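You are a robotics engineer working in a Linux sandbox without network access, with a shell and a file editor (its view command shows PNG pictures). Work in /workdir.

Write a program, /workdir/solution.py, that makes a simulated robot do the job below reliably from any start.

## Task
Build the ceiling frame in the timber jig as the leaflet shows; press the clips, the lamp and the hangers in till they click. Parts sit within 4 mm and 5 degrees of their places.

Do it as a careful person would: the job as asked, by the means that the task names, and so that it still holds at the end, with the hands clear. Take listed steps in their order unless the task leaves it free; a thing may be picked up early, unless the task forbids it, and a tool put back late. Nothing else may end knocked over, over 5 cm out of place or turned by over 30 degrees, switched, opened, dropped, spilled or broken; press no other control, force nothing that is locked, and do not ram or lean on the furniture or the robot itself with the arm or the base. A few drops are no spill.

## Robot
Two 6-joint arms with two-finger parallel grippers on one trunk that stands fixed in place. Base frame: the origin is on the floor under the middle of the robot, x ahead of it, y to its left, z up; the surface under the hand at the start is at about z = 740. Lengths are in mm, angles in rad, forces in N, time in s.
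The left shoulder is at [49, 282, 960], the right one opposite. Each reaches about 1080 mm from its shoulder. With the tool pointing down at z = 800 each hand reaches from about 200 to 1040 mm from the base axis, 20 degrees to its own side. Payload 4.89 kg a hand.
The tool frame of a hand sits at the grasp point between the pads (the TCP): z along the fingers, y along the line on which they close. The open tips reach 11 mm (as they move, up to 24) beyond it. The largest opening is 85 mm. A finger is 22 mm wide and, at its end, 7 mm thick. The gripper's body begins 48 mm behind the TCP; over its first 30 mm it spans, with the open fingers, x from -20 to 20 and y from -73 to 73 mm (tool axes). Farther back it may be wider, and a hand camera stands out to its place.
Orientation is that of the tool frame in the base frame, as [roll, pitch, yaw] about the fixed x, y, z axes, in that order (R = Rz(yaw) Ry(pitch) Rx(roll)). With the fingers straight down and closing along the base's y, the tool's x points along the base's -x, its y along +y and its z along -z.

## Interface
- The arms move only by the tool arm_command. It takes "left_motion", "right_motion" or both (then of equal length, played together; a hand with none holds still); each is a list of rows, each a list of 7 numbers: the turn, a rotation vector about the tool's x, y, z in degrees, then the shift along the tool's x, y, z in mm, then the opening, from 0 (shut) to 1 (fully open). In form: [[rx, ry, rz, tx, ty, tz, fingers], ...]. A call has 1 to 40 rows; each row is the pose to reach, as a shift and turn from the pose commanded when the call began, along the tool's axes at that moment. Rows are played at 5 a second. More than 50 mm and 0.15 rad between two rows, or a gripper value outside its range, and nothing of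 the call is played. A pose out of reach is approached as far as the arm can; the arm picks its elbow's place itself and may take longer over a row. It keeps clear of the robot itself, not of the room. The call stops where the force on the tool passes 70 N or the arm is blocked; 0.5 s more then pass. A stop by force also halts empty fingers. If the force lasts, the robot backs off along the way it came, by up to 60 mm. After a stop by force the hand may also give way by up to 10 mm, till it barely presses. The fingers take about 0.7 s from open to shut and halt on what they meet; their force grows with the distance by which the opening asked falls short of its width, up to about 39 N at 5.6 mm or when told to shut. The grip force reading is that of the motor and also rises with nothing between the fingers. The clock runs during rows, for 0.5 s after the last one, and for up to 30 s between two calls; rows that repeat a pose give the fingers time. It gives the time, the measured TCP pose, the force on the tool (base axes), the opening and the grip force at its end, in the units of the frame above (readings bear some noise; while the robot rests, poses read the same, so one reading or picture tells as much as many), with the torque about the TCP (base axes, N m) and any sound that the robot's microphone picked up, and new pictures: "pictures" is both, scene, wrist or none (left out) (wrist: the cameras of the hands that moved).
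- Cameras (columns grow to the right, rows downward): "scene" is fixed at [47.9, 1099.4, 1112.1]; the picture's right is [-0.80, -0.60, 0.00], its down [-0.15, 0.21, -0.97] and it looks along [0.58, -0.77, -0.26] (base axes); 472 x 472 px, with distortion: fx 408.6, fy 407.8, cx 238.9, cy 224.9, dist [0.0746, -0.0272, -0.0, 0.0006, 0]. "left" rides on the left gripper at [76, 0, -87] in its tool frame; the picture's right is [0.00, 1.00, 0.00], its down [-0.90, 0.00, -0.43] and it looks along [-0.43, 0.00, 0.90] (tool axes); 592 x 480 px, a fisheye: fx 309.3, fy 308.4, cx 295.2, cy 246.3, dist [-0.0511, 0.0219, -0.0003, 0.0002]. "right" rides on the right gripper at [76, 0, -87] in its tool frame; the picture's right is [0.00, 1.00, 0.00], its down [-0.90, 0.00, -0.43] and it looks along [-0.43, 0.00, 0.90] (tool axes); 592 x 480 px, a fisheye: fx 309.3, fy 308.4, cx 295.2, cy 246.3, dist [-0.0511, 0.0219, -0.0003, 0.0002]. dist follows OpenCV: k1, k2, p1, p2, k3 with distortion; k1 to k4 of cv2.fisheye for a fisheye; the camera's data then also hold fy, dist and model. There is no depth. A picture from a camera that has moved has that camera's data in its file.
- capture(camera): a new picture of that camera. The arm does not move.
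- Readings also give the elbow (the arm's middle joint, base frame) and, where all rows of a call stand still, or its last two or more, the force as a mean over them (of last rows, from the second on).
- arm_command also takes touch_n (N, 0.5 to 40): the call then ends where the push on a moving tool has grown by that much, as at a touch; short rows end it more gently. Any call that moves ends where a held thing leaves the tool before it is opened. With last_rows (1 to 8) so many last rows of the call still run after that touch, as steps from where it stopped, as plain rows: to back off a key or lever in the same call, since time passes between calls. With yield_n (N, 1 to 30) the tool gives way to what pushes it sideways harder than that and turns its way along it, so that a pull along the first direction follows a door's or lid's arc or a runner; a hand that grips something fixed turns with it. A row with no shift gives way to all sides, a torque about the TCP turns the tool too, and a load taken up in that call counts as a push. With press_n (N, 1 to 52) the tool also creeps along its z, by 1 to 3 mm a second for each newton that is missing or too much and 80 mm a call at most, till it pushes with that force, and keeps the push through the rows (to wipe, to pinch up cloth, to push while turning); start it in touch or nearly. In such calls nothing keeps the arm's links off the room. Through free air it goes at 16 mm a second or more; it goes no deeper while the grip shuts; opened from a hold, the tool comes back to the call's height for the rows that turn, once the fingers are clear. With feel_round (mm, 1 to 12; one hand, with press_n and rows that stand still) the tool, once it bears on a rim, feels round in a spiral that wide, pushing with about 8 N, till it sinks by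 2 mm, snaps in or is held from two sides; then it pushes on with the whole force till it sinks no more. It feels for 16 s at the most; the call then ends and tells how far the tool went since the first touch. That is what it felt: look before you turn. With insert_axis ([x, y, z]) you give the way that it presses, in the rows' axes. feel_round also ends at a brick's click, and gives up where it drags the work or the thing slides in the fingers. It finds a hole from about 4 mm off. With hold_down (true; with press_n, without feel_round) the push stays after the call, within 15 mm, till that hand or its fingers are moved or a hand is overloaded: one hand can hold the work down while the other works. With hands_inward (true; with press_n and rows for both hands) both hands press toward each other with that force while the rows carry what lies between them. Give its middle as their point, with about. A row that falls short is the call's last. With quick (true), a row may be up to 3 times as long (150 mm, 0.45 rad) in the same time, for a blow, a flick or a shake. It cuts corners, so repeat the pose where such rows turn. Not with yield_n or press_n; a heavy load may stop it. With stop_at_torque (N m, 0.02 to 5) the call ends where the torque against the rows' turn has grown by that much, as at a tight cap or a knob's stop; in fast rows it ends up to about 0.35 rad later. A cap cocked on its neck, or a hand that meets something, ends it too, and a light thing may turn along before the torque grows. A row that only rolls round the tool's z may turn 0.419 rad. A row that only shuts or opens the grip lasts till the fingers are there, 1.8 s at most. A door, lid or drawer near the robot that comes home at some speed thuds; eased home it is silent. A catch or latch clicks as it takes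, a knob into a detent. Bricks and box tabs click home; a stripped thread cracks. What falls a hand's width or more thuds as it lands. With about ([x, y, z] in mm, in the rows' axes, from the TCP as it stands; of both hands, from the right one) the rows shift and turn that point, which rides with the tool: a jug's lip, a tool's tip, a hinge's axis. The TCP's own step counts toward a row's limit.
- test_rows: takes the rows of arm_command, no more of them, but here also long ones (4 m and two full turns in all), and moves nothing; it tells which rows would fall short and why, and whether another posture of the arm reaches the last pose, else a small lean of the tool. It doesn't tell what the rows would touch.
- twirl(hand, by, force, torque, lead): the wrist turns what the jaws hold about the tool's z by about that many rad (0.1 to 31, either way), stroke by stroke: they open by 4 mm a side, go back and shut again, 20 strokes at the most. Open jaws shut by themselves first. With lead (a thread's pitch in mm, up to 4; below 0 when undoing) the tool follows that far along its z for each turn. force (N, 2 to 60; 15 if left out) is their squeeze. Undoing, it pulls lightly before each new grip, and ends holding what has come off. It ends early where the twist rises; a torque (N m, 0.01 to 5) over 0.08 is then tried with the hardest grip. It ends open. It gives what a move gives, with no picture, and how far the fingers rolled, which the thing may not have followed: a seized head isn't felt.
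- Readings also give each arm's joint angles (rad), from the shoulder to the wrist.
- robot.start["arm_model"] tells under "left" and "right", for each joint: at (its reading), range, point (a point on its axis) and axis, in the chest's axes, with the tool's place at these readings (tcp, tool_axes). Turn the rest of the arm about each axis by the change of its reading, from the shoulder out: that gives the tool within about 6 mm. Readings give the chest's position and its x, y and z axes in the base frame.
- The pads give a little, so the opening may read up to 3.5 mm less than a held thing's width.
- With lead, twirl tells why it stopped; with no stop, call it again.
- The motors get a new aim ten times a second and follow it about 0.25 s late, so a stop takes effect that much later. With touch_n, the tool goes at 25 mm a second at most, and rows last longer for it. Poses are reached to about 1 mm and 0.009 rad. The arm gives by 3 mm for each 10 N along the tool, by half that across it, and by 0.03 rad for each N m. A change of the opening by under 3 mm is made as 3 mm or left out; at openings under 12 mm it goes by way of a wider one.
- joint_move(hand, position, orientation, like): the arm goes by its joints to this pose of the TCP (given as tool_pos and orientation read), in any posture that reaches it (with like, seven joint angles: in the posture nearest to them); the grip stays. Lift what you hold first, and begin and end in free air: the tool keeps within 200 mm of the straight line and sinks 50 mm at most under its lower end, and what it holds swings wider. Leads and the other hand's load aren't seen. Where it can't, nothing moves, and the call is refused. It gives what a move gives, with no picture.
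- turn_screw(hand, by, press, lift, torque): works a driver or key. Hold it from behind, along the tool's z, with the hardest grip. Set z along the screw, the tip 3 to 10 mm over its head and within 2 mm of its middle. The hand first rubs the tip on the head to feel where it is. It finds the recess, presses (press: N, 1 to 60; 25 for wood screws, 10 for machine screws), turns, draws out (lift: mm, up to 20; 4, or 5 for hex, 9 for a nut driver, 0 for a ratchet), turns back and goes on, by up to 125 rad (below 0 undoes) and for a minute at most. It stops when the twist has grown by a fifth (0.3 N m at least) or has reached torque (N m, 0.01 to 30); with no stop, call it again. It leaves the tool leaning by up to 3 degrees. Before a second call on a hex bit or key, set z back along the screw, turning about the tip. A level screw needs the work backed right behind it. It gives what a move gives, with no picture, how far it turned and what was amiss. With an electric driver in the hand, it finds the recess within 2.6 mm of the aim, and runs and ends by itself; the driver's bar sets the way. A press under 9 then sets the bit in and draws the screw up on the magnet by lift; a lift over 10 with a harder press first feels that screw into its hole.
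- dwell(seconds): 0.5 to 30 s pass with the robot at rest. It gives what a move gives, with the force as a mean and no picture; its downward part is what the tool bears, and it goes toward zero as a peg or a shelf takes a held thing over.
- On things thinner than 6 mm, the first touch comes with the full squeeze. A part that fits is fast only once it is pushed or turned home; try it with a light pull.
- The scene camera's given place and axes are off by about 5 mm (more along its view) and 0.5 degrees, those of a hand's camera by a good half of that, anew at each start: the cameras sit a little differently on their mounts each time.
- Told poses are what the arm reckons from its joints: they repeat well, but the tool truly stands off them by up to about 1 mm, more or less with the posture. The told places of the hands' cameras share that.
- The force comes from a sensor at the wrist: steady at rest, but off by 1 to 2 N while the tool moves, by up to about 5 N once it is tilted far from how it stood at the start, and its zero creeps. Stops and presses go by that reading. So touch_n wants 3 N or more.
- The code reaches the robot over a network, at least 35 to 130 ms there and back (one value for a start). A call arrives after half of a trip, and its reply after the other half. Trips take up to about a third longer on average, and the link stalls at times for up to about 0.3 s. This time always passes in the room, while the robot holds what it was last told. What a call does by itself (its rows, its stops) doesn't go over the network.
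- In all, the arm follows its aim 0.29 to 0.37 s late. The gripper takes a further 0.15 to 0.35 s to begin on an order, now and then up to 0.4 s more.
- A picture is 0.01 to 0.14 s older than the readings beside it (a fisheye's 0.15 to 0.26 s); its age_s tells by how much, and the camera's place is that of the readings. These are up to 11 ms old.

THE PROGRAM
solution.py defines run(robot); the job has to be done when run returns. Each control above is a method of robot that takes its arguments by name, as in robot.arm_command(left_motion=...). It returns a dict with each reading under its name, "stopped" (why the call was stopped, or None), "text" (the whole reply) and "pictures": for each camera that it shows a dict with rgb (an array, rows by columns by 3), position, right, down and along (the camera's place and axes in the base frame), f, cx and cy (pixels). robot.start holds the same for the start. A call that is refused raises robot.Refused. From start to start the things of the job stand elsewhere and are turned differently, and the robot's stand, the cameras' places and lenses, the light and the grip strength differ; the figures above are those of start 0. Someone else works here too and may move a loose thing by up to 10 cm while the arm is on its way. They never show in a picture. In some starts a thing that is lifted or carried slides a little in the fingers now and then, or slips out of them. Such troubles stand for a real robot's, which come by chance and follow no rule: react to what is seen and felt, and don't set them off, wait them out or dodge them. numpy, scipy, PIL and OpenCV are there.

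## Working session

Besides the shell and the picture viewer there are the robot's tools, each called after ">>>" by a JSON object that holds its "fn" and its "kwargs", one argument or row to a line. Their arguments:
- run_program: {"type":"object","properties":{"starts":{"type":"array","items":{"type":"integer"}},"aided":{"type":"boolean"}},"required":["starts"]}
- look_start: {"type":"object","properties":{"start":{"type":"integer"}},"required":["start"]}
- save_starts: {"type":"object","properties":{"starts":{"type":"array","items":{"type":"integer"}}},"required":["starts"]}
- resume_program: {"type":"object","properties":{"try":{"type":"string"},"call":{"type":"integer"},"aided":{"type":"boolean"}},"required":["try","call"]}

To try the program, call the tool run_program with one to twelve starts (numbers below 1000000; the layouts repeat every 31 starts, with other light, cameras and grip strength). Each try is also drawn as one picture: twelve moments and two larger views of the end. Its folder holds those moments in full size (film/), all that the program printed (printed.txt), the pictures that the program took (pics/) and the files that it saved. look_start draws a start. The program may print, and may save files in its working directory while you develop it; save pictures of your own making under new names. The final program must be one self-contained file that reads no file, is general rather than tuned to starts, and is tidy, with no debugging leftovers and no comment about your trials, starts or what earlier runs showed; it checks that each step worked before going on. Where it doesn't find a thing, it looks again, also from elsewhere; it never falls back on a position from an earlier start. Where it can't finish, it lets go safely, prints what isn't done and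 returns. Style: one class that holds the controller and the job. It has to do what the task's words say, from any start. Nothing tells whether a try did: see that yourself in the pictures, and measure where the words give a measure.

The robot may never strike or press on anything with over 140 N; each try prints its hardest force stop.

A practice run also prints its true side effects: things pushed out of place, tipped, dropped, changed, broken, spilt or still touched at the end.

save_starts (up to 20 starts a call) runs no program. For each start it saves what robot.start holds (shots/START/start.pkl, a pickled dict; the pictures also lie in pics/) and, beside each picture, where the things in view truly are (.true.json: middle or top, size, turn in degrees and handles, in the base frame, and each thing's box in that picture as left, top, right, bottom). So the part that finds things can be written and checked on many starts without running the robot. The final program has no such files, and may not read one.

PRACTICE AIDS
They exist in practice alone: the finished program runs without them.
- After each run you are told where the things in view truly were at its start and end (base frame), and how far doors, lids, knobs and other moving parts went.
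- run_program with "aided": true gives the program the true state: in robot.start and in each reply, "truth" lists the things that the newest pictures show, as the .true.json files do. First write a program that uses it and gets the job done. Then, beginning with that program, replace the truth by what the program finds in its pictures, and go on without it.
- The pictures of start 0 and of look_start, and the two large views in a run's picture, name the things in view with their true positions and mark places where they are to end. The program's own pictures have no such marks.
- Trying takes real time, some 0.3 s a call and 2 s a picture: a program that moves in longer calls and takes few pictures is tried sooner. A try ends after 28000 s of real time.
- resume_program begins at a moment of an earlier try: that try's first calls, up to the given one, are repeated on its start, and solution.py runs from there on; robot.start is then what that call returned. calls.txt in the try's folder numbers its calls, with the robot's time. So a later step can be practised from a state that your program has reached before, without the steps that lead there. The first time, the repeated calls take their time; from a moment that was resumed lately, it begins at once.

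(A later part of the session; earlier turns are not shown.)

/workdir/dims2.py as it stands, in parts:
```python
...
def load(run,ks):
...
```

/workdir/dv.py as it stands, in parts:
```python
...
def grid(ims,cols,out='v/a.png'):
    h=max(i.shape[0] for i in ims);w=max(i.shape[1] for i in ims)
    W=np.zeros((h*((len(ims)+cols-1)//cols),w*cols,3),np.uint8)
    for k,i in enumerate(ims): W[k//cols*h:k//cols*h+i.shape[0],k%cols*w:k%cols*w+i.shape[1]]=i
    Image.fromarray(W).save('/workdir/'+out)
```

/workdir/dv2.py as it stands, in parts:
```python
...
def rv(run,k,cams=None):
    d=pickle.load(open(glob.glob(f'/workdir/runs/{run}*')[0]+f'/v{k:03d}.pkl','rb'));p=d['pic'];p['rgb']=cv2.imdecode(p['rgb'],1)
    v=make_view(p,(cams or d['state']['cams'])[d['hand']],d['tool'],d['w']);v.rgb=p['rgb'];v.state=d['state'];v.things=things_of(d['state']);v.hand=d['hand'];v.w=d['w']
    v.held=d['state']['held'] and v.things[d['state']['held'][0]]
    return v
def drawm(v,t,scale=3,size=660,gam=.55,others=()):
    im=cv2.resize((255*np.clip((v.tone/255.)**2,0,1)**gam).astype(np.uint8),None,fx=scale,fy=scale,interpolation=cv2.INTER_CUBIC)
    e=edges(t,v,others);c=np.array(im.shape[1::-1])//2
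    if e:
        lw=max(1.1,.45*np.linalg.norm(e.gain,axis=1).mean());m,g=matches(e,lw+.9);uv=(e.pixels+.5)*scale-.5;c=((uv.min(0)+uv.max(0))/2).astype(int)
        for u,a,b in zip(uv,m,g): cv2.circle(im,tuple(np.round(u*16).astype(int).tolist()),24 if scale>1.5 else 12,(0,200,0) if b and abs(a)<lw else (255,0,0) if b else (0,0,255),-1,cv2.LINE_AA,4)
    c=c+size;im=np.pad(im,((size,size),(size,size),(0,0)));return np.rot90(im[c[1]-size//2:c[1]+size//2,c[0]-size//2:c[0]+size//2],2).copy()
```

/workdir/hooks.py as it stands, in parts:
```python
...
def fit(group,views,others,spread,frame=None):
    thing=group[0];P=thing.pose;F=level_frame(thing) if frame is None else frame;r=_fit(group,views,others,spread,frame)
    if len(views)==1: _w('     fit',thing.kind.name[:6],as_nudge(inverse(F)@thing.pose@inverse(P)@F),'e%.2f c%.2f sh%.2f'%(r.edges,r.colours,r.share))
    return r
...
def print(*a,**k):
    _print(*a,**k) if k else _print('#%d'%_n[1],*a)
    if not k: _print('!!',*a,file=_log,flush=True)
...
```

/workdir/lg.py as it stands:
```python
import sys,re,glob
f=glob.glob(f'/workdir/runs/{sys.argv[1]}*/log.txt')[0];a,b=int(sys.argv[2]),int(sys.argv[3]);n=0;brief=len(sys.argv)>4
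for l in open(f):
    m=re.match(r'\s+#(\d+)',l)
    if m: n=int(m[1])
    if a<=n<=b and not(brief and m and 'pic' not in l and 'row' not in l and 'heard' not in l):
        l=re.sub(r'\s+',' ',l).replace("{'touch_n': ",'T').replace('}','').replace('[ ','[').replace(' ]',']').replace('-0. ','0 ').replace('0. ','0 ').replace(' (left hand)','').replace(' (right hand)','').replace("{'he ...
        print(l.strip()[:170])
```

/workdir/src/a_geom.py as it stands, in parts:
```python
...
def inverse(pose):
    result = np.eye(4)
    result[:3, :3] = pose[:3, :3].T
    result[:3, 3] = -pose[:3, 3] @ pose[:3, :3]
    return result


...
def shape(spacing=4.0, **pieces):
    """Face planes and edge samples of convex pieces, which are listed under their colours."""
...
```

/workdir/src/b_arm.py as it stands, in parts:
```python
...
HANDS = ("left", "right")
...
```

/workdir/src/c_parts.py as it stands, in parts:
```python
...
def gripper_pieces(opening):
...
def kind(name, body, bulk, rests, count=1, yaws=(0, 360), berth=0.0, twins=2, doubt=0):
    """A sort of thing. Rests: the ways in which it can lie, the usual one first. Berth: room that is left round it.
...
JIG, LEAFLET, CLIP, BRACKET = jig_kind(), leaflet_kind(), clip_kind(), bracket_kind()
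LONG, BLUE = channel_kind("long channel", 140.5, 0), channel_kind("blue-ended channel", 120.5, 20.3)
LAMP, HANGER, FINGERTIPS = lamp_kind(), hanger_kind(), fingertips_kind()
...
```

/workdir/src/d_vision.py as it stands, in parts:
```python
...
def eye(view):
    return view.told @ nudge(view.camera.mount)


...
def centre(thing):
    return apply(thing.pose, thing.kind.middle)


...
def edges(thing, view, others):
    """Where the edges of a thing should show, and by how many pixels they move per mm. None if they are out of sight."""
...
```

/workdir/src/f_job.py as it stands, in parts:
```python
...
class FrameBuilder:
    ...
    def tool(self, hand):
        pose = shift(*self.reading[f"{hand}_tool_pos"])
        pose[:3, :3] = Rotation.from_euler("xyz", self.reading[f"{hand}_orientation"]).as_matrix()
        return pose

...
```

View /workdir/runs/013_start8/film.png

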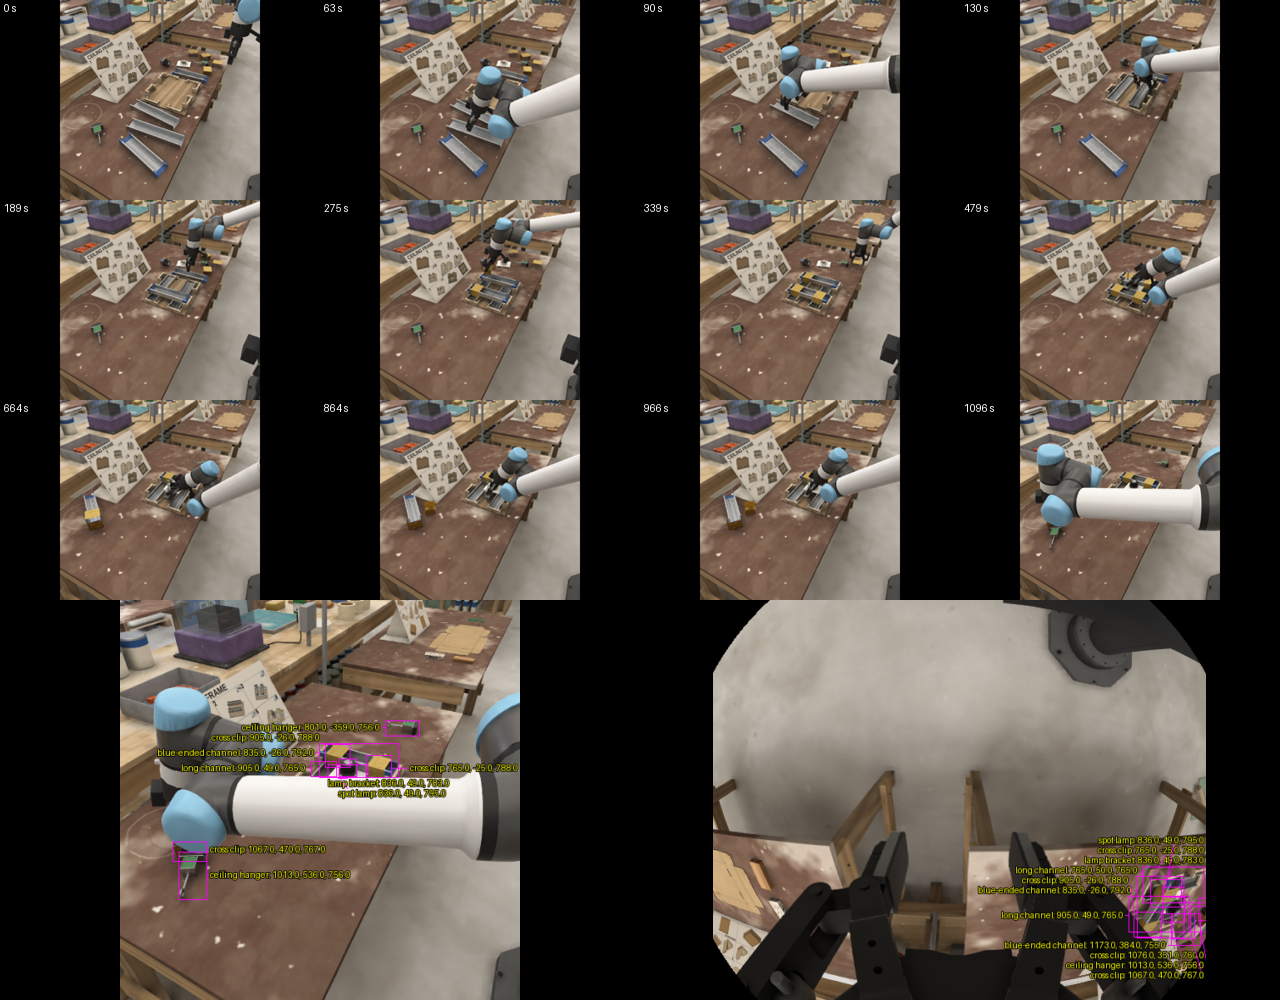

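```bash
cd /workdir; export OMP_NUM_THREADS=1 OPENBLAS_NUM_THREADS=1; grep -h "finger\|mount" runs/013_start{8,9,10}/log.txt | grep -v "!!"; cat t11.py | cut -c1-260; cat > t31.py <<'E'
from dv2 import *
ims=[]
for run in ('013_start8','013_start9','013_start10'):
    cams=rv(run,9).state['cams'];V=[rv(run,k,cams) for k in range(8)]
    for h in HANDS:
        own=[v for v in V if v.hand==h];v=Record(**vars(own[0]));v.tone=np.mean([x.tone for x in own],0);v.shades=np.mean([x.shades for x in own],0);v.told=inverse(v.tool)@v.told;v.free=np.ones_like(v.free)
        im=drawm(v,Record(kind=FINGERTIPS,pose=np.eye(4)),2.5,size=900);ims.append(im[300:600]);print(run,h,own[0].w,cams[h].mount)
grid(ims,2)
E
python t31.py
```

```text
     fit finger [ 1.7  0.3  1.1  0.   0.  -0. ] e0.78 c0.92 sh1.00
     fit finger [0. 0. 0. 0. 0. 0.] e0.78 c0.91 sh1.00
     fit finger [-2.1 -3.4  2.9  0.  -0.   0. ] e0.72 c0.84 sh1.00
     fit finger [-0.  -0.1  0.2  0.  -0.   0. ] e0.73 c0.83 sh1.00
mount left [-1.43 -0.53 -1.12 -0.19 -0.11  0.03]
mount right [ 1.94  3.76 -3.51  0.06  0.03 -0.12]
     fit finger [ 3.3 -3.8  4.9  0.   0.  -0. ] e0.74 c0.87 sh1.00
     fit finger [ 0.  -0.2  0.3  0.   0.   0. ] e0.76 c0.86 sh1.00
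     fit finger [ 0.9 -1.1 -2.6  0.   0.  -0. ] e0.81 c0.84 sh1.00
     fit finger [-0.  0. -0.  0. -0. -0.] e0.80 c0.85 sh1.00
mount left [-2.77  4.31 -5.29  0.28 -0.22  0.1 ]
mount right [-1.22  0.64  2.89 -0.21  0.32  0.35]
     fit finger [ 1.  -4.   1.1  0.   0.  -0. ] e0.77 c0.83 sh1.00
     fit finger [-0.  -0.1  0.1  0.   0.   0. ] e0.78 c0.83 sh1.00
     fit finger [ 2.2 -0.9 -5.2  0.   0.  -0. ] e0.80 c0.82 sh1.00
     fit finger [ 0. -0. -0.  0. -0.  0.] e0.80 c0.82 sh1.00
mount left [-1.54  4.69 -1.85  0.29  0.05 -0.47]
mount right [-3.03  0.82  5.24 -0.06  0.46 -0.06]
from dv2 import *
LEAF.update({1:(1033,104,-83)})
for a in sys.argv[1:]:
    t0=time.time()
    if '_' in a:
        s=int(a.split('start')[1])%31;V=[rv(a,k) for k in range(8)];c={h:Record(mount=np.zeros(6)) for h in HANDS}
        for v in V: v.camera=c[v.hand]
    else: s=int(a);V,c=views_of(s)
    FV=[sight_fingers(m,V) for m in c.values()];m1=[m.mount[:3].copy() for m in c.values()]
    plan=plan_view(V,(250,-800),(1500,1000));top=table_top(plan);known=[];o=[]
    for K in SORTS: known+=find(K,K.count,K.rests[:1],plan,top,V,known)
    calibrate([t for t in known if t.kind not in(LEAFLET,LAMP)],V,FV);E=[]
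    for t in known:
        K=t.kind;tr=[(c_,y) for n,c_,y,_ in TR[s] if n==K.name]+([(np.array(LEAF[s]),LEAF[s][2])] if K is LEAFLET and s in LEAF else [])
        p=centre(t);yaw=np.degrees(np.arctan2(t.pose[1,0],t.pose[0,0]));bad=False
        if tr:
            c_,y=min(tr,key=lambda a:np.linalg.norm(a[0][:2]-p[:2]));bad=np.linalg.norm(p[:2]-c_[:2])>6 or (K not in(LAMP,HANGER) and abs((yaw-y+90)%180-90)>2)
            if K in(CLIP,LONG,BLUE): E.append(p[:2]-c_[:2])
        if bad or t.score<.42: o.append(K.name[:3]+'%.0f'%(100*t.score)+('!(%.0f,%.0f)'%(*(p-c_)[:2],) if bad else ''))
    if len(known)<14: o.append('MISSING')
    print(a,'%.0fs'%(time.time()-t0),*o,*[m.mount for m in c.values()],np.sqrt(np.mean(np.square(E))).round(1));pickle.dump([(t.kind.name,t.pose) for t in known],open(f'v/found{s}.pkl','wb'))
013_start8 left 85.0 [-1.43 -0.53 -1.12 -0.19 -0.11  0.03]
013_start8 right 85.0 [ 1.94  3.76 -3.51  0.06  0.03 -0.12]
013_start9 left 85.0 [-2.77  4.31 -5.29  0.28 -0.22  0.1 ]
013_start9 right 85.0 [-1.22  0.64  2.89 -0.21  0.32  0.35]
013_start10 left 85.0 [-1.54  4.69 -1.85  0.29  0.05 -0.47]
013_start10 right 85.0 [-3.03  0.82  5.24 -0.06  0.46 -0.06]
```

View /workdir/v/a.png

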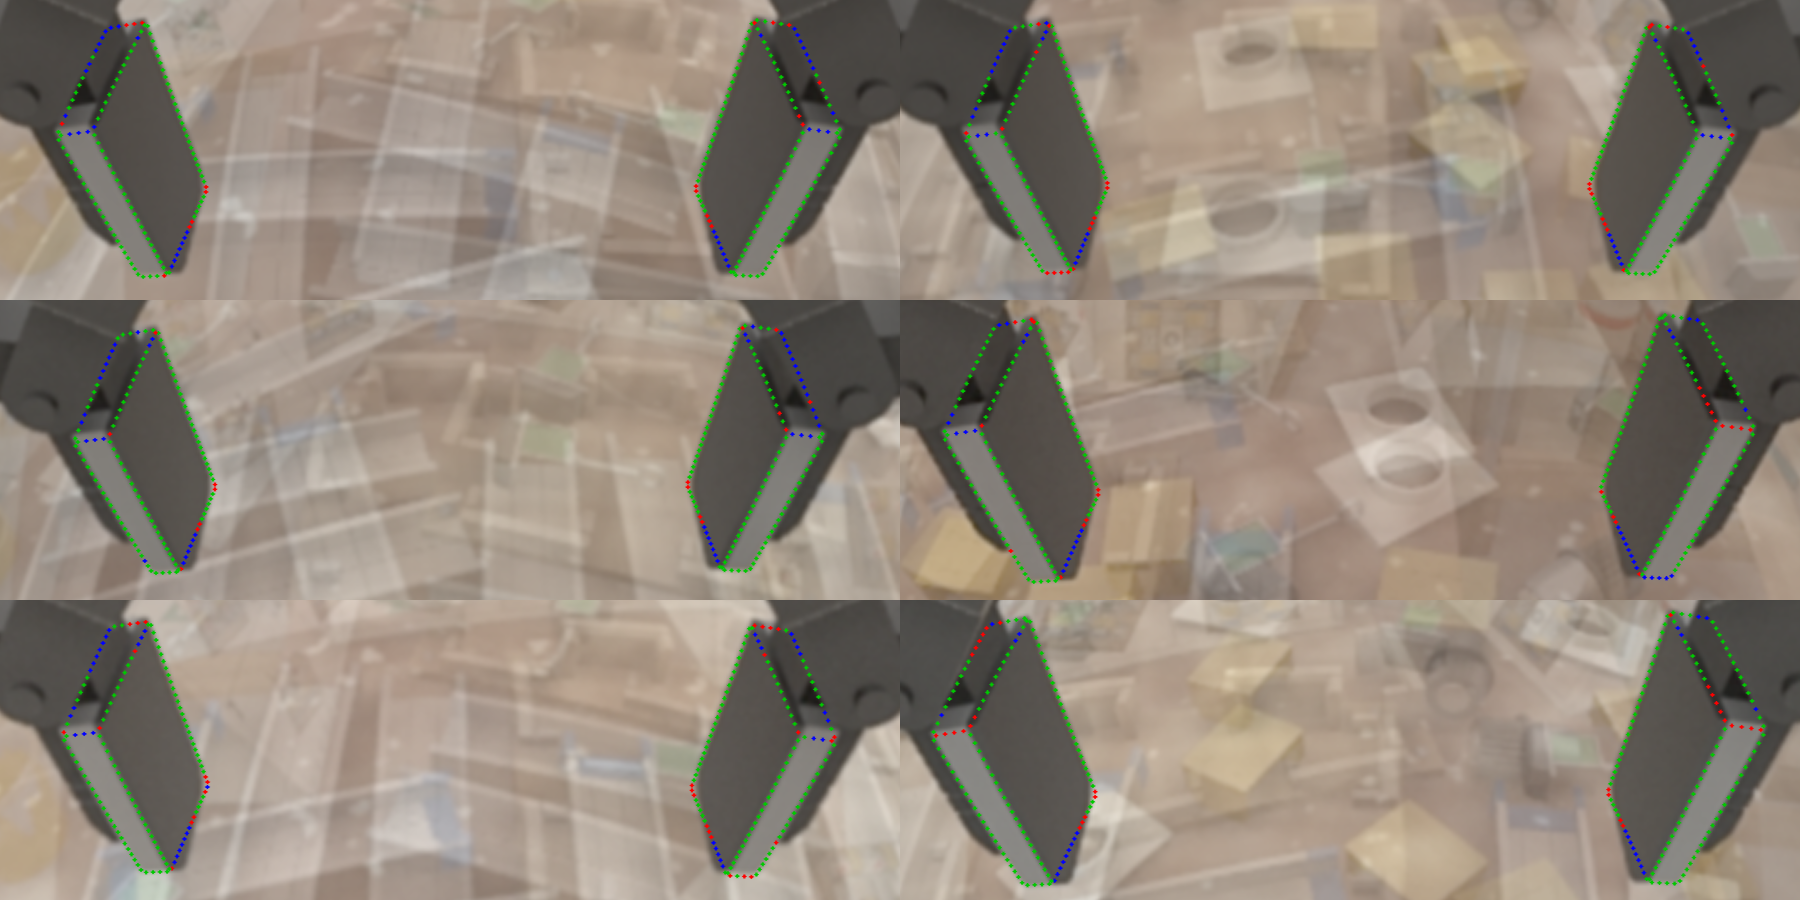

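```bash
cd /workdir; export OMP_NUM_THREADS=1 OPENBLAS_NUM_THREADS=1; cat >> dv2.py <<'E'
def rt(run,k): return pickle.load(open(glob.glob(f'/workdir/runs/{run}*')[0]+f'/v{k:03d}.pkl','rb'))
def nv(run): return len(glob.glob(glob.glob(f'/workdir/runs/{run}*')[0]+'/v*.pkl'))
E
cat > t32.py <<'E'
from dv2 import *
for run in sys.argv[1:]:
  for k in range(8,min(nv(run),56)):
    v=rv(run,k);tr=rt(run,k)['truth']
    if v.held: continue
    T=[t for t in v.things if t.kind in(CLIP,BLUE,LONG,BRACKET)];t=min(T,key=lambda t:np.linalg.norm(centre(t)-v.tool[:3,3]))
    if np.linalg.norm(centre(t)-v.tool[:3,3])>100: continue
    s=fit([t],[v],v.things,(5,5,2,0,0,2));q=min([x for x in tr if x['name']==t.kind.name],key=lambda x:np.linalg.norm(x['centre']-centre(t)))
    e=centre(t)-q['centre'];print(run[-7:],k,v.hand[0],t.kind.name[:5],v.tool[:2,3].round(),'yaw',round(np.degrees(np.arctan2(v.tool[1,0],v.tool[0,0]))),'base',e.round(1),'tool',(e@v.tool[:3,:3]).round(1))
E
python t32.py 013_start8 013_start9
```

```text
_start8 8 l long  [786. 378.] yaw -176 base [1.9 0.4 0.2] tool [-1.9  0.2  0.3]
_start8 11 l long  [904.  48.] yaw 90 base [ 2.4 -0.5  0.7] tool [-0.7  2.4 -0.6]
_start8 12 l long  [858. 268.] yaw 174 base [2.  0.4 0.2] tool [-1.9  0.6 -0.2]
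_start8 19 l long  [766.  55.] yaw -90 base [2.2 1.6 0.6] tool [-1.7 -2.3 -0.5]
_start8 20 l blue- [779. 501.] yaw 165 base [1.7 0.6 0.7] tool [-1.4  1.  -0.7]
_start8 23 l blue- [837. 124.] yaw 180 base [1.6 0.6 0.6] tool [-1.6  0.6 -0.6]
_start8 24 r blue- [ 812. -168.] yaw -179 base [0.5 0.7 0.9] tool [-0.5  0.7 -0.9]
_start8 27 r blue- [835. -26.] yaw -180 base [0.8 0.2 1.8] tool [-0.8  0.2 -1.8]
_start8 28 l cross [ 716. -264.] yaw -161 base [ 1.3  0.2 -0.1] tool [-1.1 -0.2  0.7]
_start8 31 l cross [902. 125.] yaw 180 base [ 2.5  0.9 -0.5] tool [-1.9  0.9  1.7]
_start8 32 r cross [ 793. -460.] yaw 131 base [ 1.8 -1.4  0.4] tool [-2.3  0.4  0.2]
_start8 35 r cross [904. -26.] yaw 180 base [1.2 0.5 0.7] tool [-1.4  0.5 -0.4]
_start8 36 r cross [ 902. -482.] yaw -77 base [-2.2  0.3  0.1] tool [-0.8  2.1 -0.1]
_start8 39 r cross [765. 124.] yaw 180 base [1.1 0.6 0.9] tool [-1.1  0.6 -0.9]
_start8 40 r cross [ 683. -391.] yaw 94 base [ 1.  -2.1  0.2] tool [-2.2  0.8 -0.2]
_start8 43 r cross [768. -26.] yaw -180 base [ 0.8  0.3 -0.2] tool [-0.8  0.3  0.2]
_start8 44 r lamp  [ 911. -307.] yaw 88 base [ 1.2 -2.7  0.2] tool [-2.5  1.3 -0.9]
_start8 47 r lamp  [833.  43.] yaw 75 base [ 0.5 -3.3  0.3] tool [-2.8  1.3 -1.3]
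_start8 54 r lamp  [832.  40.] yaw 75 base [ 0.1 -3.8 -0.6] tool [-3.   1.1 -2.1]
_start9 8 l long  [707. 517.] yaw 178 base [ 1.3 -0.6  0.8] tool [-1.3 -0.5 -0.8]
_start9 19 l long  [714. 516.] yaw 178 base [ 1.1 -0.6  0.7] tool [-1.2 -0.5 -0.7]
_start9 22 l long  [806. 206.] yaw -90 base [-0.7 -0.8  1.2] tool [ 0.8  0.7 -1.2]
_start9 23 l long  [716. 424.] yaw -178 base [ 1.1 -0.3  0.7] tool [-1.1 -0.3 -0.7]
_start9 26 l long  [666. 194.] yaw 90 base [-1.4 -1.3  1. ] tool [-1.3 -1.4 -1. ]
_start9 27 l blue- [775. 639.] yaw -162 base [ 1.6 -0.2  0.9] tool [-1.5 -0.7 -0.9]
_start9 30 l blue- [736. 274.] yaw -180 base [ 1.8 -0.6  1.2] tool [-1.8 -0.6 -1.2]
_start9 31 l blue- [683. -15.] yaw -180 base [ 1.5 -0.8  1. ] tool [-1.5 -0.8 -1. ]
_start9 34 l blue- [736. 123.] yaw 180 base [ 1.1 -1.5  1.2] tool [-1.1 -1.4 -1.2]
_start9 35 l cross [ 592. -104.] yaw -130 base [0.7 1.2 0.2] tool [-1.3  0.3 -0.2]
_start9 38 l cross [807. 274.] yaw -180 base [ 2.6 -1.  -0.5] tool [-2.6 -1.   0.5]
_start9 39 l cross [ 596. -225.] yaw 103 base [-0.6 -3.3  0.2] tool [-3.1 -1.4 -0.2]
_start9 41 l cross [676. -89.] yaw 105 base [26.9  3.2 90.5] tool [ -4.2  26.7 -90.5]
_start9 42 l cross [676. -90.] yaw 176 base [24.1  2.  90.4] tool [-24.1   3.7 -90.4]
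_start9 43 l cross [650. -95.] yaw 158 base [ 0.8 -2.   0.2] tool [-1.5 -1.6 -0.2]
_start9 46 l cross [806. 124.] yaw 180 base [ 2.3 -1.   0.4] tool [-2.3 -1.  -0.4]
_start9 47 l cross [ 684. -217.] yaw -1 base [-3.2  0.2  0. ] tool [-3.1 -0.1 -0.9]
```

```bash
cd /workdir; export OMP_NUM_THREADS=1 OPENBLAS_NUM_THREADS=1; python lg.py 013_start9 26 31 b;python lg.py 013_start9 202 230 b | cut -c1-120; python lg.py 013_start8 244 246 b; python lg.py 013_start10 228 248 | cut -c1-120
```

```text
#27 pic 9
fit long c [0 -0.1 -0.7 0 0.3 -0.2] e0.78 c0.84 sh0.39
HELD true [5.5 0.9 10.4] mine [4.8 -0.1 9.9] tilt 0 1 yaw -2.0 -2
#29 pic 10
fit long c [-0.2 0.7 1.7 0 -2.4 -0.] e0.31 c0.79 sh0.39
fit long c [-0.3 0.5 1.8 0 -3.7 0.] e0.47 c0.84 sh0.39
fit long c [0 0.5 0.4 0 -0.9 0.1] e0.77 c0.88 sh0.43
fit long c [-0.1 0.1 -1.8 0 1.7 0.3] e0.47 c0.88 sh0.47
fit long c [-0.3 0.6 1.7 0 -3.6 -0.] e0.49 c0.84 sh0.39
fit long c [0 0.5 0.4 0 -0.9 0.1] e0.76 c0.88 sh0.42
fit long c [-0.1 0.1 -2. 0 1.5 0.3] e0.50 c0.88 sh0.48
fit long c [-0.3 0.6 1.8 0 -3.6 -0.] e0.48 c0.83 sh0.38
fit long c [0 0.5 0.4 0 -0.8 0.1] e0.79 c0.89 sh0.44
fit long c [-0.1 0.1 -1.9 0 1.8 0.2] e0.45 c0.88 sh0.47
fit long c [0.1 0.4 -0.3 0 3.2 0.] e0.43 c0.86 sh0.38
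fit long c [-0.9 0.4 4.6 0 -9.7 0.1] e0.48 c0.80 sh0.42
HELD true [4.1 0.3 17.] mine [10.7 0.4 16.5] tilt 1 1 yaw 90.0 90
#31 pic 11
fit long c [0 0.3 -0.1 0 0 0.] e0.77 c0.90 sh0.44
HELD true [3.5 0.7 17.6] mine [10.7 0.7 16.4] tilt 0 0 yaw 90.0 90
fit jig [-0.4 1.8 0.6 0 0 -0.1] e0.73 c0.81 sh0.27
#203 pic 48
fit cross [-0.3 -0.5 -0.2 0 0.2 0.] e0.88 c0.78 sh0.62
HELD true [1.4 -1. 16.] mine [-2.2 -0.5 15.7] tilt 0 0 yaw -91.0 -91
#205 pic 49
fit cross [2.1 0.1 1.2 0 -0.7 -0.] e0.60 c0.55 sh0.74
fit cross [-1.6 0 -0.8 0 1.1 0.] e0.40 c1.00 sh0.48
fit cross [2.2 -0.3 1.2 0 1.5 -0.] e0.27 c0.95 sh0.76
fit cross [0.8 0 0.2 0 0.6 0.] e0.09 c0.90 sh0.72
fit cross [1.8 0.4 2.3 0 -1. -0.] e0.77 c0.57 sh0.74
fit cross [0.6 0.1 -0.4 0 -0.4 -0.] e0.68 c0.62 sh0.75
fit cross [-1.9 -0.1 -0.7 0 -0.3 0.] e0.46 c0.62 sh0.71
fit cross [-2.4 -0.2 -0.7 0 -0.1 0.] e0.45 c0.42 sh0.80
fit cross [-4.4 0.5 -2.5 0 -0.6 0.] e0.91 c0.62 sh0.75
fit cross [0.2 -0.1 -0.3 0 -0.1 0.] e0.46 c0.24 sh0.77
fit cross [0.6 0.3 0.5 0 0 0.] e0.77 c0.81 sh0.72
fit cross [1.9 0.2 1.1 0 0.2 0.] e0.35 c0.65 sh0.82
HELD true [1.5 0.7 19.2] mine [-2.7 -0.2 15.7] tilt 1 9 yaw 90.0 90
#207 pic 50
fit cross [0 0.2 0 0 -0.2 0.] e0.81 c0.83 sh0.71
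HELD true [0.6 0.9 19.8] mine [-2.7 0 15.7] tilt 8 0 yaw 90.0 90
fit jig [1.4 0.1 -0.1 0 0 0.] e0.86 c0.78 sh0.41
#210 t354 l 16 T6 [670.8 274.3 813.9] F [-1. 0.5 -0.7] w 66.3 row 13: touch
* touch [0 0.2 10.9]
#211 t356 l 6 T13 [671.4 274.5 812.8] F [-1.1 0.5 -2.] w 66.3 row 4: touch
* touch [0.6 0.4 9.8]
#214 pic 51
fit cross [-1.3 -0.2 -0.7 0 -0.1 0.] e0.80 c0.92 sh0.62
HELD true [2.2 1.3 18.5] mine [-4.1 -0.2 15.] tilt 12 1 yaw 90.0 90
fit jig [1.3 -0.1 0 0 0 0.] e0.86 c0.80 sh0.41
#217 t365 l 16 T6 [669.2 274. 812.2] F [-1.1 0.8 -0.6] w 66.3 row 14: touch
* touch [-0.1 -0.2 9.2]
#218 t367 l 5 T13 [669.5 273.8 811.5] F [-1. 0.6 -1.6] w 66.3 row 4: touch
* touch [0.2 -0.4 8.5]
#228 pic 52
fit cross [-0.3 0 -0.1 0 -0.3 -0.] e0.78 c0.95 sh0.57
HELD true [13.3 0.5 -4.1] mine [-4.4 -0.2 14.9] tilt 15 1 yaw 91.0 90
fit jig [1.3 0 0.1 0 0 -0.] e0.79 c0.75 sh0.40
#244 pic 56
fit ceilin [0.4 -0.5 0.3 0 0 -0.] e0.86 c1.00 sh0.51
HELD true [-20.8 0.5 -1.1] mine [-20.2 -0.5 -0.1] tilt 90 90 yaw -5.0 116
#246 pic 57
fit ceilin [-0.3 0.3 -0.1 0 0 -0.] e0.69 c0.15 sh0.54
HELD true [-22.4 -0.3 3.4] mine [-20.5 -0.2 -0.1] tilt 1 0 yaw 180.0 0
fit jig [-0.6 1.6 0.1 0.1 0 0.1] e0.81 c0.55 sh0.87
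#228 t399 r 2 [783.6 45. 860.8] F [-1.3 -1.1 0.9] w 56.0
#229 t401 r 3 T6 [783.9 45.1 850.2] F [-0.3 -1. 0.6] w 56.0
#230 t403 r 16 T6 [783.7 45.1 836.9] F [-1. -1.2 1.9] w 56.0 row 7: touch
* touch [0.2 -0.3 28.9]
#231 t404 r 12 T13 [783.9 45.1 836.7] F [-0.6 -2. 1.9] w 56.0 row 5: touch
* touch [0.4 -0.3 28.7]
#232 t406 r 5 [782.7 45.5 856.6] F [-0.9 -2. 0.5] w 56.0
#233 t408 r 3 [783.9 47.3 871.] F [-0.9 -1.5 -0.4] w 56.0
#234 pic 51
fit lamp b [-0.8 -0.3 -1.1 0 -0.9 -0.] e0.45 c0.39 sh0.75
fit lamp b [3.7 0.1 1. 0 -2.5 0.] e0.46 c0.45 sh0.75
fit lamp b [1.7 0.7 -0.5 0 -3.7 0.] e0.30 c0.44 sh0.79
fit lamp b [0.1 0.8 -1.2 0 -4.3 0.] e0.25 c0.38 sh0.82
fit lamp b [-0.5 -0.1 -0.1 0 0.8 -0.1] e0.55 c0.37 sh0.77
fit lamp b [-2.6 0.5 -3. 0 -1.9 0.] e0.41 c0.39 sh0.77
fit lamp b [-4.6 0.9 -3.7 0 -3.5 -0.] e0.28 c0.34 sh0.81
fit lamp b [-5.3 -0.8 -2.9 0 -0.7 -0.1] e0.47 c0.33 sh0.75
fit lamp b [-6.8 0.4 -4.5 0 0 -0.] e0.40 c0.30 sh0.77
fit lamp b [0.2 0 0.3 0 2.2 0.] e0.19 c0.21 sh0.92
fit lamp b [-1.6 0 -0.2 0 5.4 -0.] e0.42 c0.36 sh0.74
fit lamp b [0.2 -0.2 -1. 0 -6.1 -0.] e0.48 c0.34 sh0.76
HELD true [7.6 -0.3 23.2] mine [7.7 -2. 22.5] tilt 1 1 yaw -87.0 -90
fit jig [1.7 -1.4 1. 0 -0.1 0.] e0.69 c0.59 sh0.39
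#235 t410 r 2 [785. 47.5 859.6] F [-1.3 -2.6 0.9] w 56.0
#236 t412 r 3 T6 [784.9 47.7 848.4] F [-0.9 -1. 1.3] w 56.0
#237 t414 r 16 T6 [785.5 46.2 828.3] F [-0.9 -4.5 0.6] w 56.0 row 9: touch
* touch [0.4 -1.4 21.3]
#238 t416 r 9 T13 [785.2 47. 820.5] F [-1.6 -4.3 2.] w 56.0 row 7: touch
* touch [0.1 -0.6 13.5]
#239 t418 r 8 [784.8 48.7 855.9] F [-1.5 -1.4 0.] w 56.0
#240 t420 r 3 [783.5 46.4 869.3] F [-1.5 -1.6 0.] w 56.0
#241 pic 52
fit lamp b [2.5 -0.2 1.4 0 -0.8 0.1] e0.21 c0.26 sh0.77
fit lamp b [-1.4 1.2 -1.5 0 -1.3 0.] e0.32 c0.37 sh0.72
fit lamp b [-4.1 0.7 -3.4 0 -2.3 0.] e0.29 c0.40 sh0.75
fit lamp b [-4.6 -0.2 -4.2 0 -2.9 0.] e0.23 c0.35 sh0.77
fit lamp b [2. 0.3 1.2 0 -4. 0.] e0.23 c0.27 sh0.76
fit lamp b [2.2 0.1 1. 0 -1. -0.] e0.17 c0.29 sh0.82
fit lamp b [1.5 0 1. 0 5. -0.] e0.28 c0.34 sh0.89
fit lamp b [-1. 0.1 -0.3 0 -1.2 -0.] e0.22 c0.21 sh0.78
fit lamp b [-1.9 -0.1 -0.3 0 -0.5 -0.] e0.24 c0.24 sh0.82
fit lamp b [-2.3 -0.3 0 0 5.6 0.] e0.25 c0.30 sh0.89
fit lamp b [2. 0.3 -1.3 0 -4.7 -0.] e0.45 c0.30 sh0.74
fit lamp b [4.9 0.2 3.1 0 -4.7 0.] e0.21 c0.25 sh0.81
HELD true [6.3 0.4 23.1] mine [6.7 -1.7 22.7] tilt 17 14 yaw -87.0 -90
#242 t422 r 4 [783.5 52.3 868.8] F [-0.1 -1.4 0.9] w 56.0
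#243 pic 53
fit lamp b [0.2 0 -0.8 0 -0.9 -0.1] e0.47 c0.41 sh0.72
fit lamp b [4.8 0 1.2 0 -2.2 0.] e0.39 c0.46 sh0.75
fit lamp b [2.9 1.4 -0.2 0 -3.2 0.1] e0.17 c0.44 sh0.79
fit lamp b [0.8 1.3 -0.7 0 -3. 0.] e0.17 c0.44 sh0.82
fit lamp b [0.3 0 -0.7 0 -1.9 -0.] e0.54 c0.40 sh0.73
fit lamp b [-0.8 0.6 -3.1 0 -4.4 0.] e0.31 c0.43 sh0.76
fit lamp b [-2.7 0.5 -1.2 0 0.8 -0.] e0.20 c0.37 sh0.84
fit lamp b [-4.3 -0.2 -2.3 0 -1.6 -0.] e0.53 c0.34 sh0.72
fit lamp b [-5.5 0.1 -6.1 0 -2.8 -0.] e0.50 c0.38 sh0.75
fit lamp b [0.6 1. 0.4 0 0.5 0.1] e0.16 c0.42 sh0.90
fit lamp b [0.4 0.2 0.3 0 3.6 -0.] e0.52 c0.40 sh0.74
fit lamp b [0.2 0.2 -0.9 0 -5.2 0.] e0.33 c0.36 sh0.71
HELD true [6.2 0.4 22.] mine [6.7 -1.8 22.] tilt 3 1 yaw -87.0 -90
fit jig [1.8 -1. 0.7 0 0 0.1] e0.77 c0.70 sh0.65
#244 t425 r 2 [785.7 49.4 859.3] F [-0.9 -0.8 0.3] w 56.0
#245 t426 r 3 T6 [785. 49.6 848.2] F [-1.6 -0.9 -0.1] w 56.0
#246 t429 r 16 T6 [785.9 49.9 820.4] F [-0.3 2.6 2.6] w 56.0 row 12: touch
* touch [0.5 0.6 14.2]
#247 t431 r 7 T13 [785.8 49.3 819.4] F [-1.8 1.6 1.9] w 56.0 row 5: touch
* touch [0.4 0 13.2]
#248 t433 r 8 [785.4 49. 855.2] F [-1.3 -1.4 -0.7] w 56.0
!! lamp bracket: the part does not go home; looking again
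!! Stopped: no free way. Not done: lamp bracket, spot lamp, ceiling hanger, ceiling hanger
```

```bash
cd /workdir; export OMP_NUM_THREADS=1 OPENBLAS_NUM_THREADS=1; cat > sm.py <<'E'
from dv2 import *
ims=[]
for a in sys.argv[3:]:
    run,k=a.split(':');v=rv(run,int(k));sc=float(sys.argv[1]);im=drawm(v,v.held,sc,int(sys.argv[2]),.7);cv2.putText(im,a[4:],(5,25),0,.8,(255,255,0),2);ims.append(im)
grid(ims,3)
E
python sm.py 1.4 620 013_start9:9 013_start9:48 013_start9:49 013_start8:56 013_start8:57 013_start10:51
```

```text
(no output)
```

View /workdir/v/a.png

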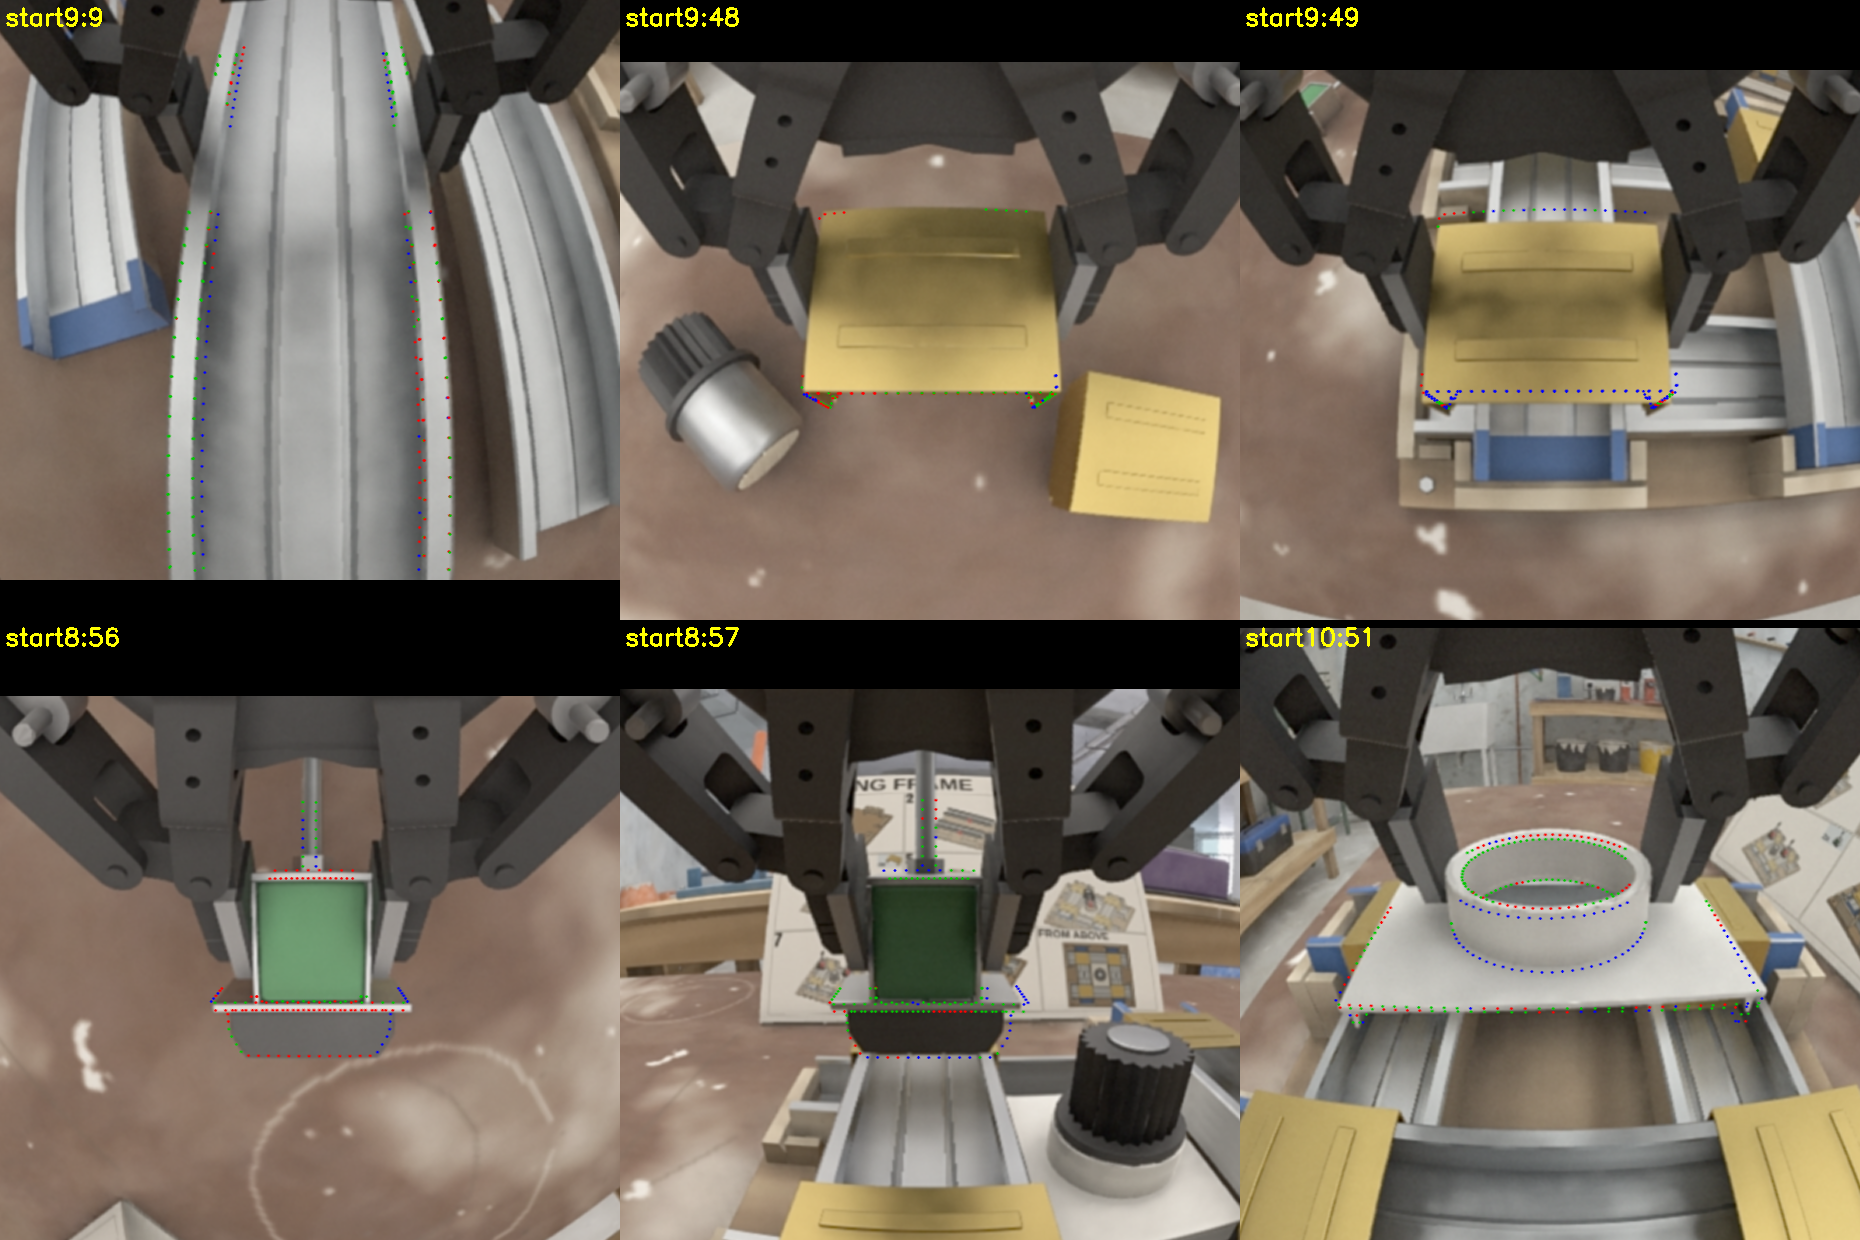

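```bash
cd /workdir; export OMP_NUM_THREADS=1 OPENBLAS_NUM_THREADS=1; cat > t33.py <<'E'
from dv2 import *
ims=[]
for a in ['013_start9:48','013_start8:57','013_start10:51']:
    run,k=a.split(':');v=rv(run,int(k));im=v.rgb.copy();im=(255*(im/255.)**.6).astype(np.uint8);im=cv2.resize(im,None,fx=2,fy=2,interpolation=cv2.INTER_CUBIC)
    G=Record(kind=kind('g',shape(2,black=gripper_pieces(v.w)),gripper_pieces(v.w),[]),pose=v.tool)
    v.free=np.ones_like(v.free);e=edges(G,v,[])
    for u in e.pixels: cv2.circle(im,tuple(np.round((u*2+.5)*16).astype(int).tolist()),14,(255,0,0),-1,cv2.LINE_AA,4)
    e=edges(v.held,v,[G])
    for u in e.pixels: cv2.circle(im,tuple(np.round((u*2+.5)*16).astype(int).tolist()),14,(0,0,255),-1,cv2.LINE_AA,4)
    ims.append(np.rot90(im,2)[:700,250:950].copy())
grid(ims,3)
E
python t33.py
```

```text
(no output)
```

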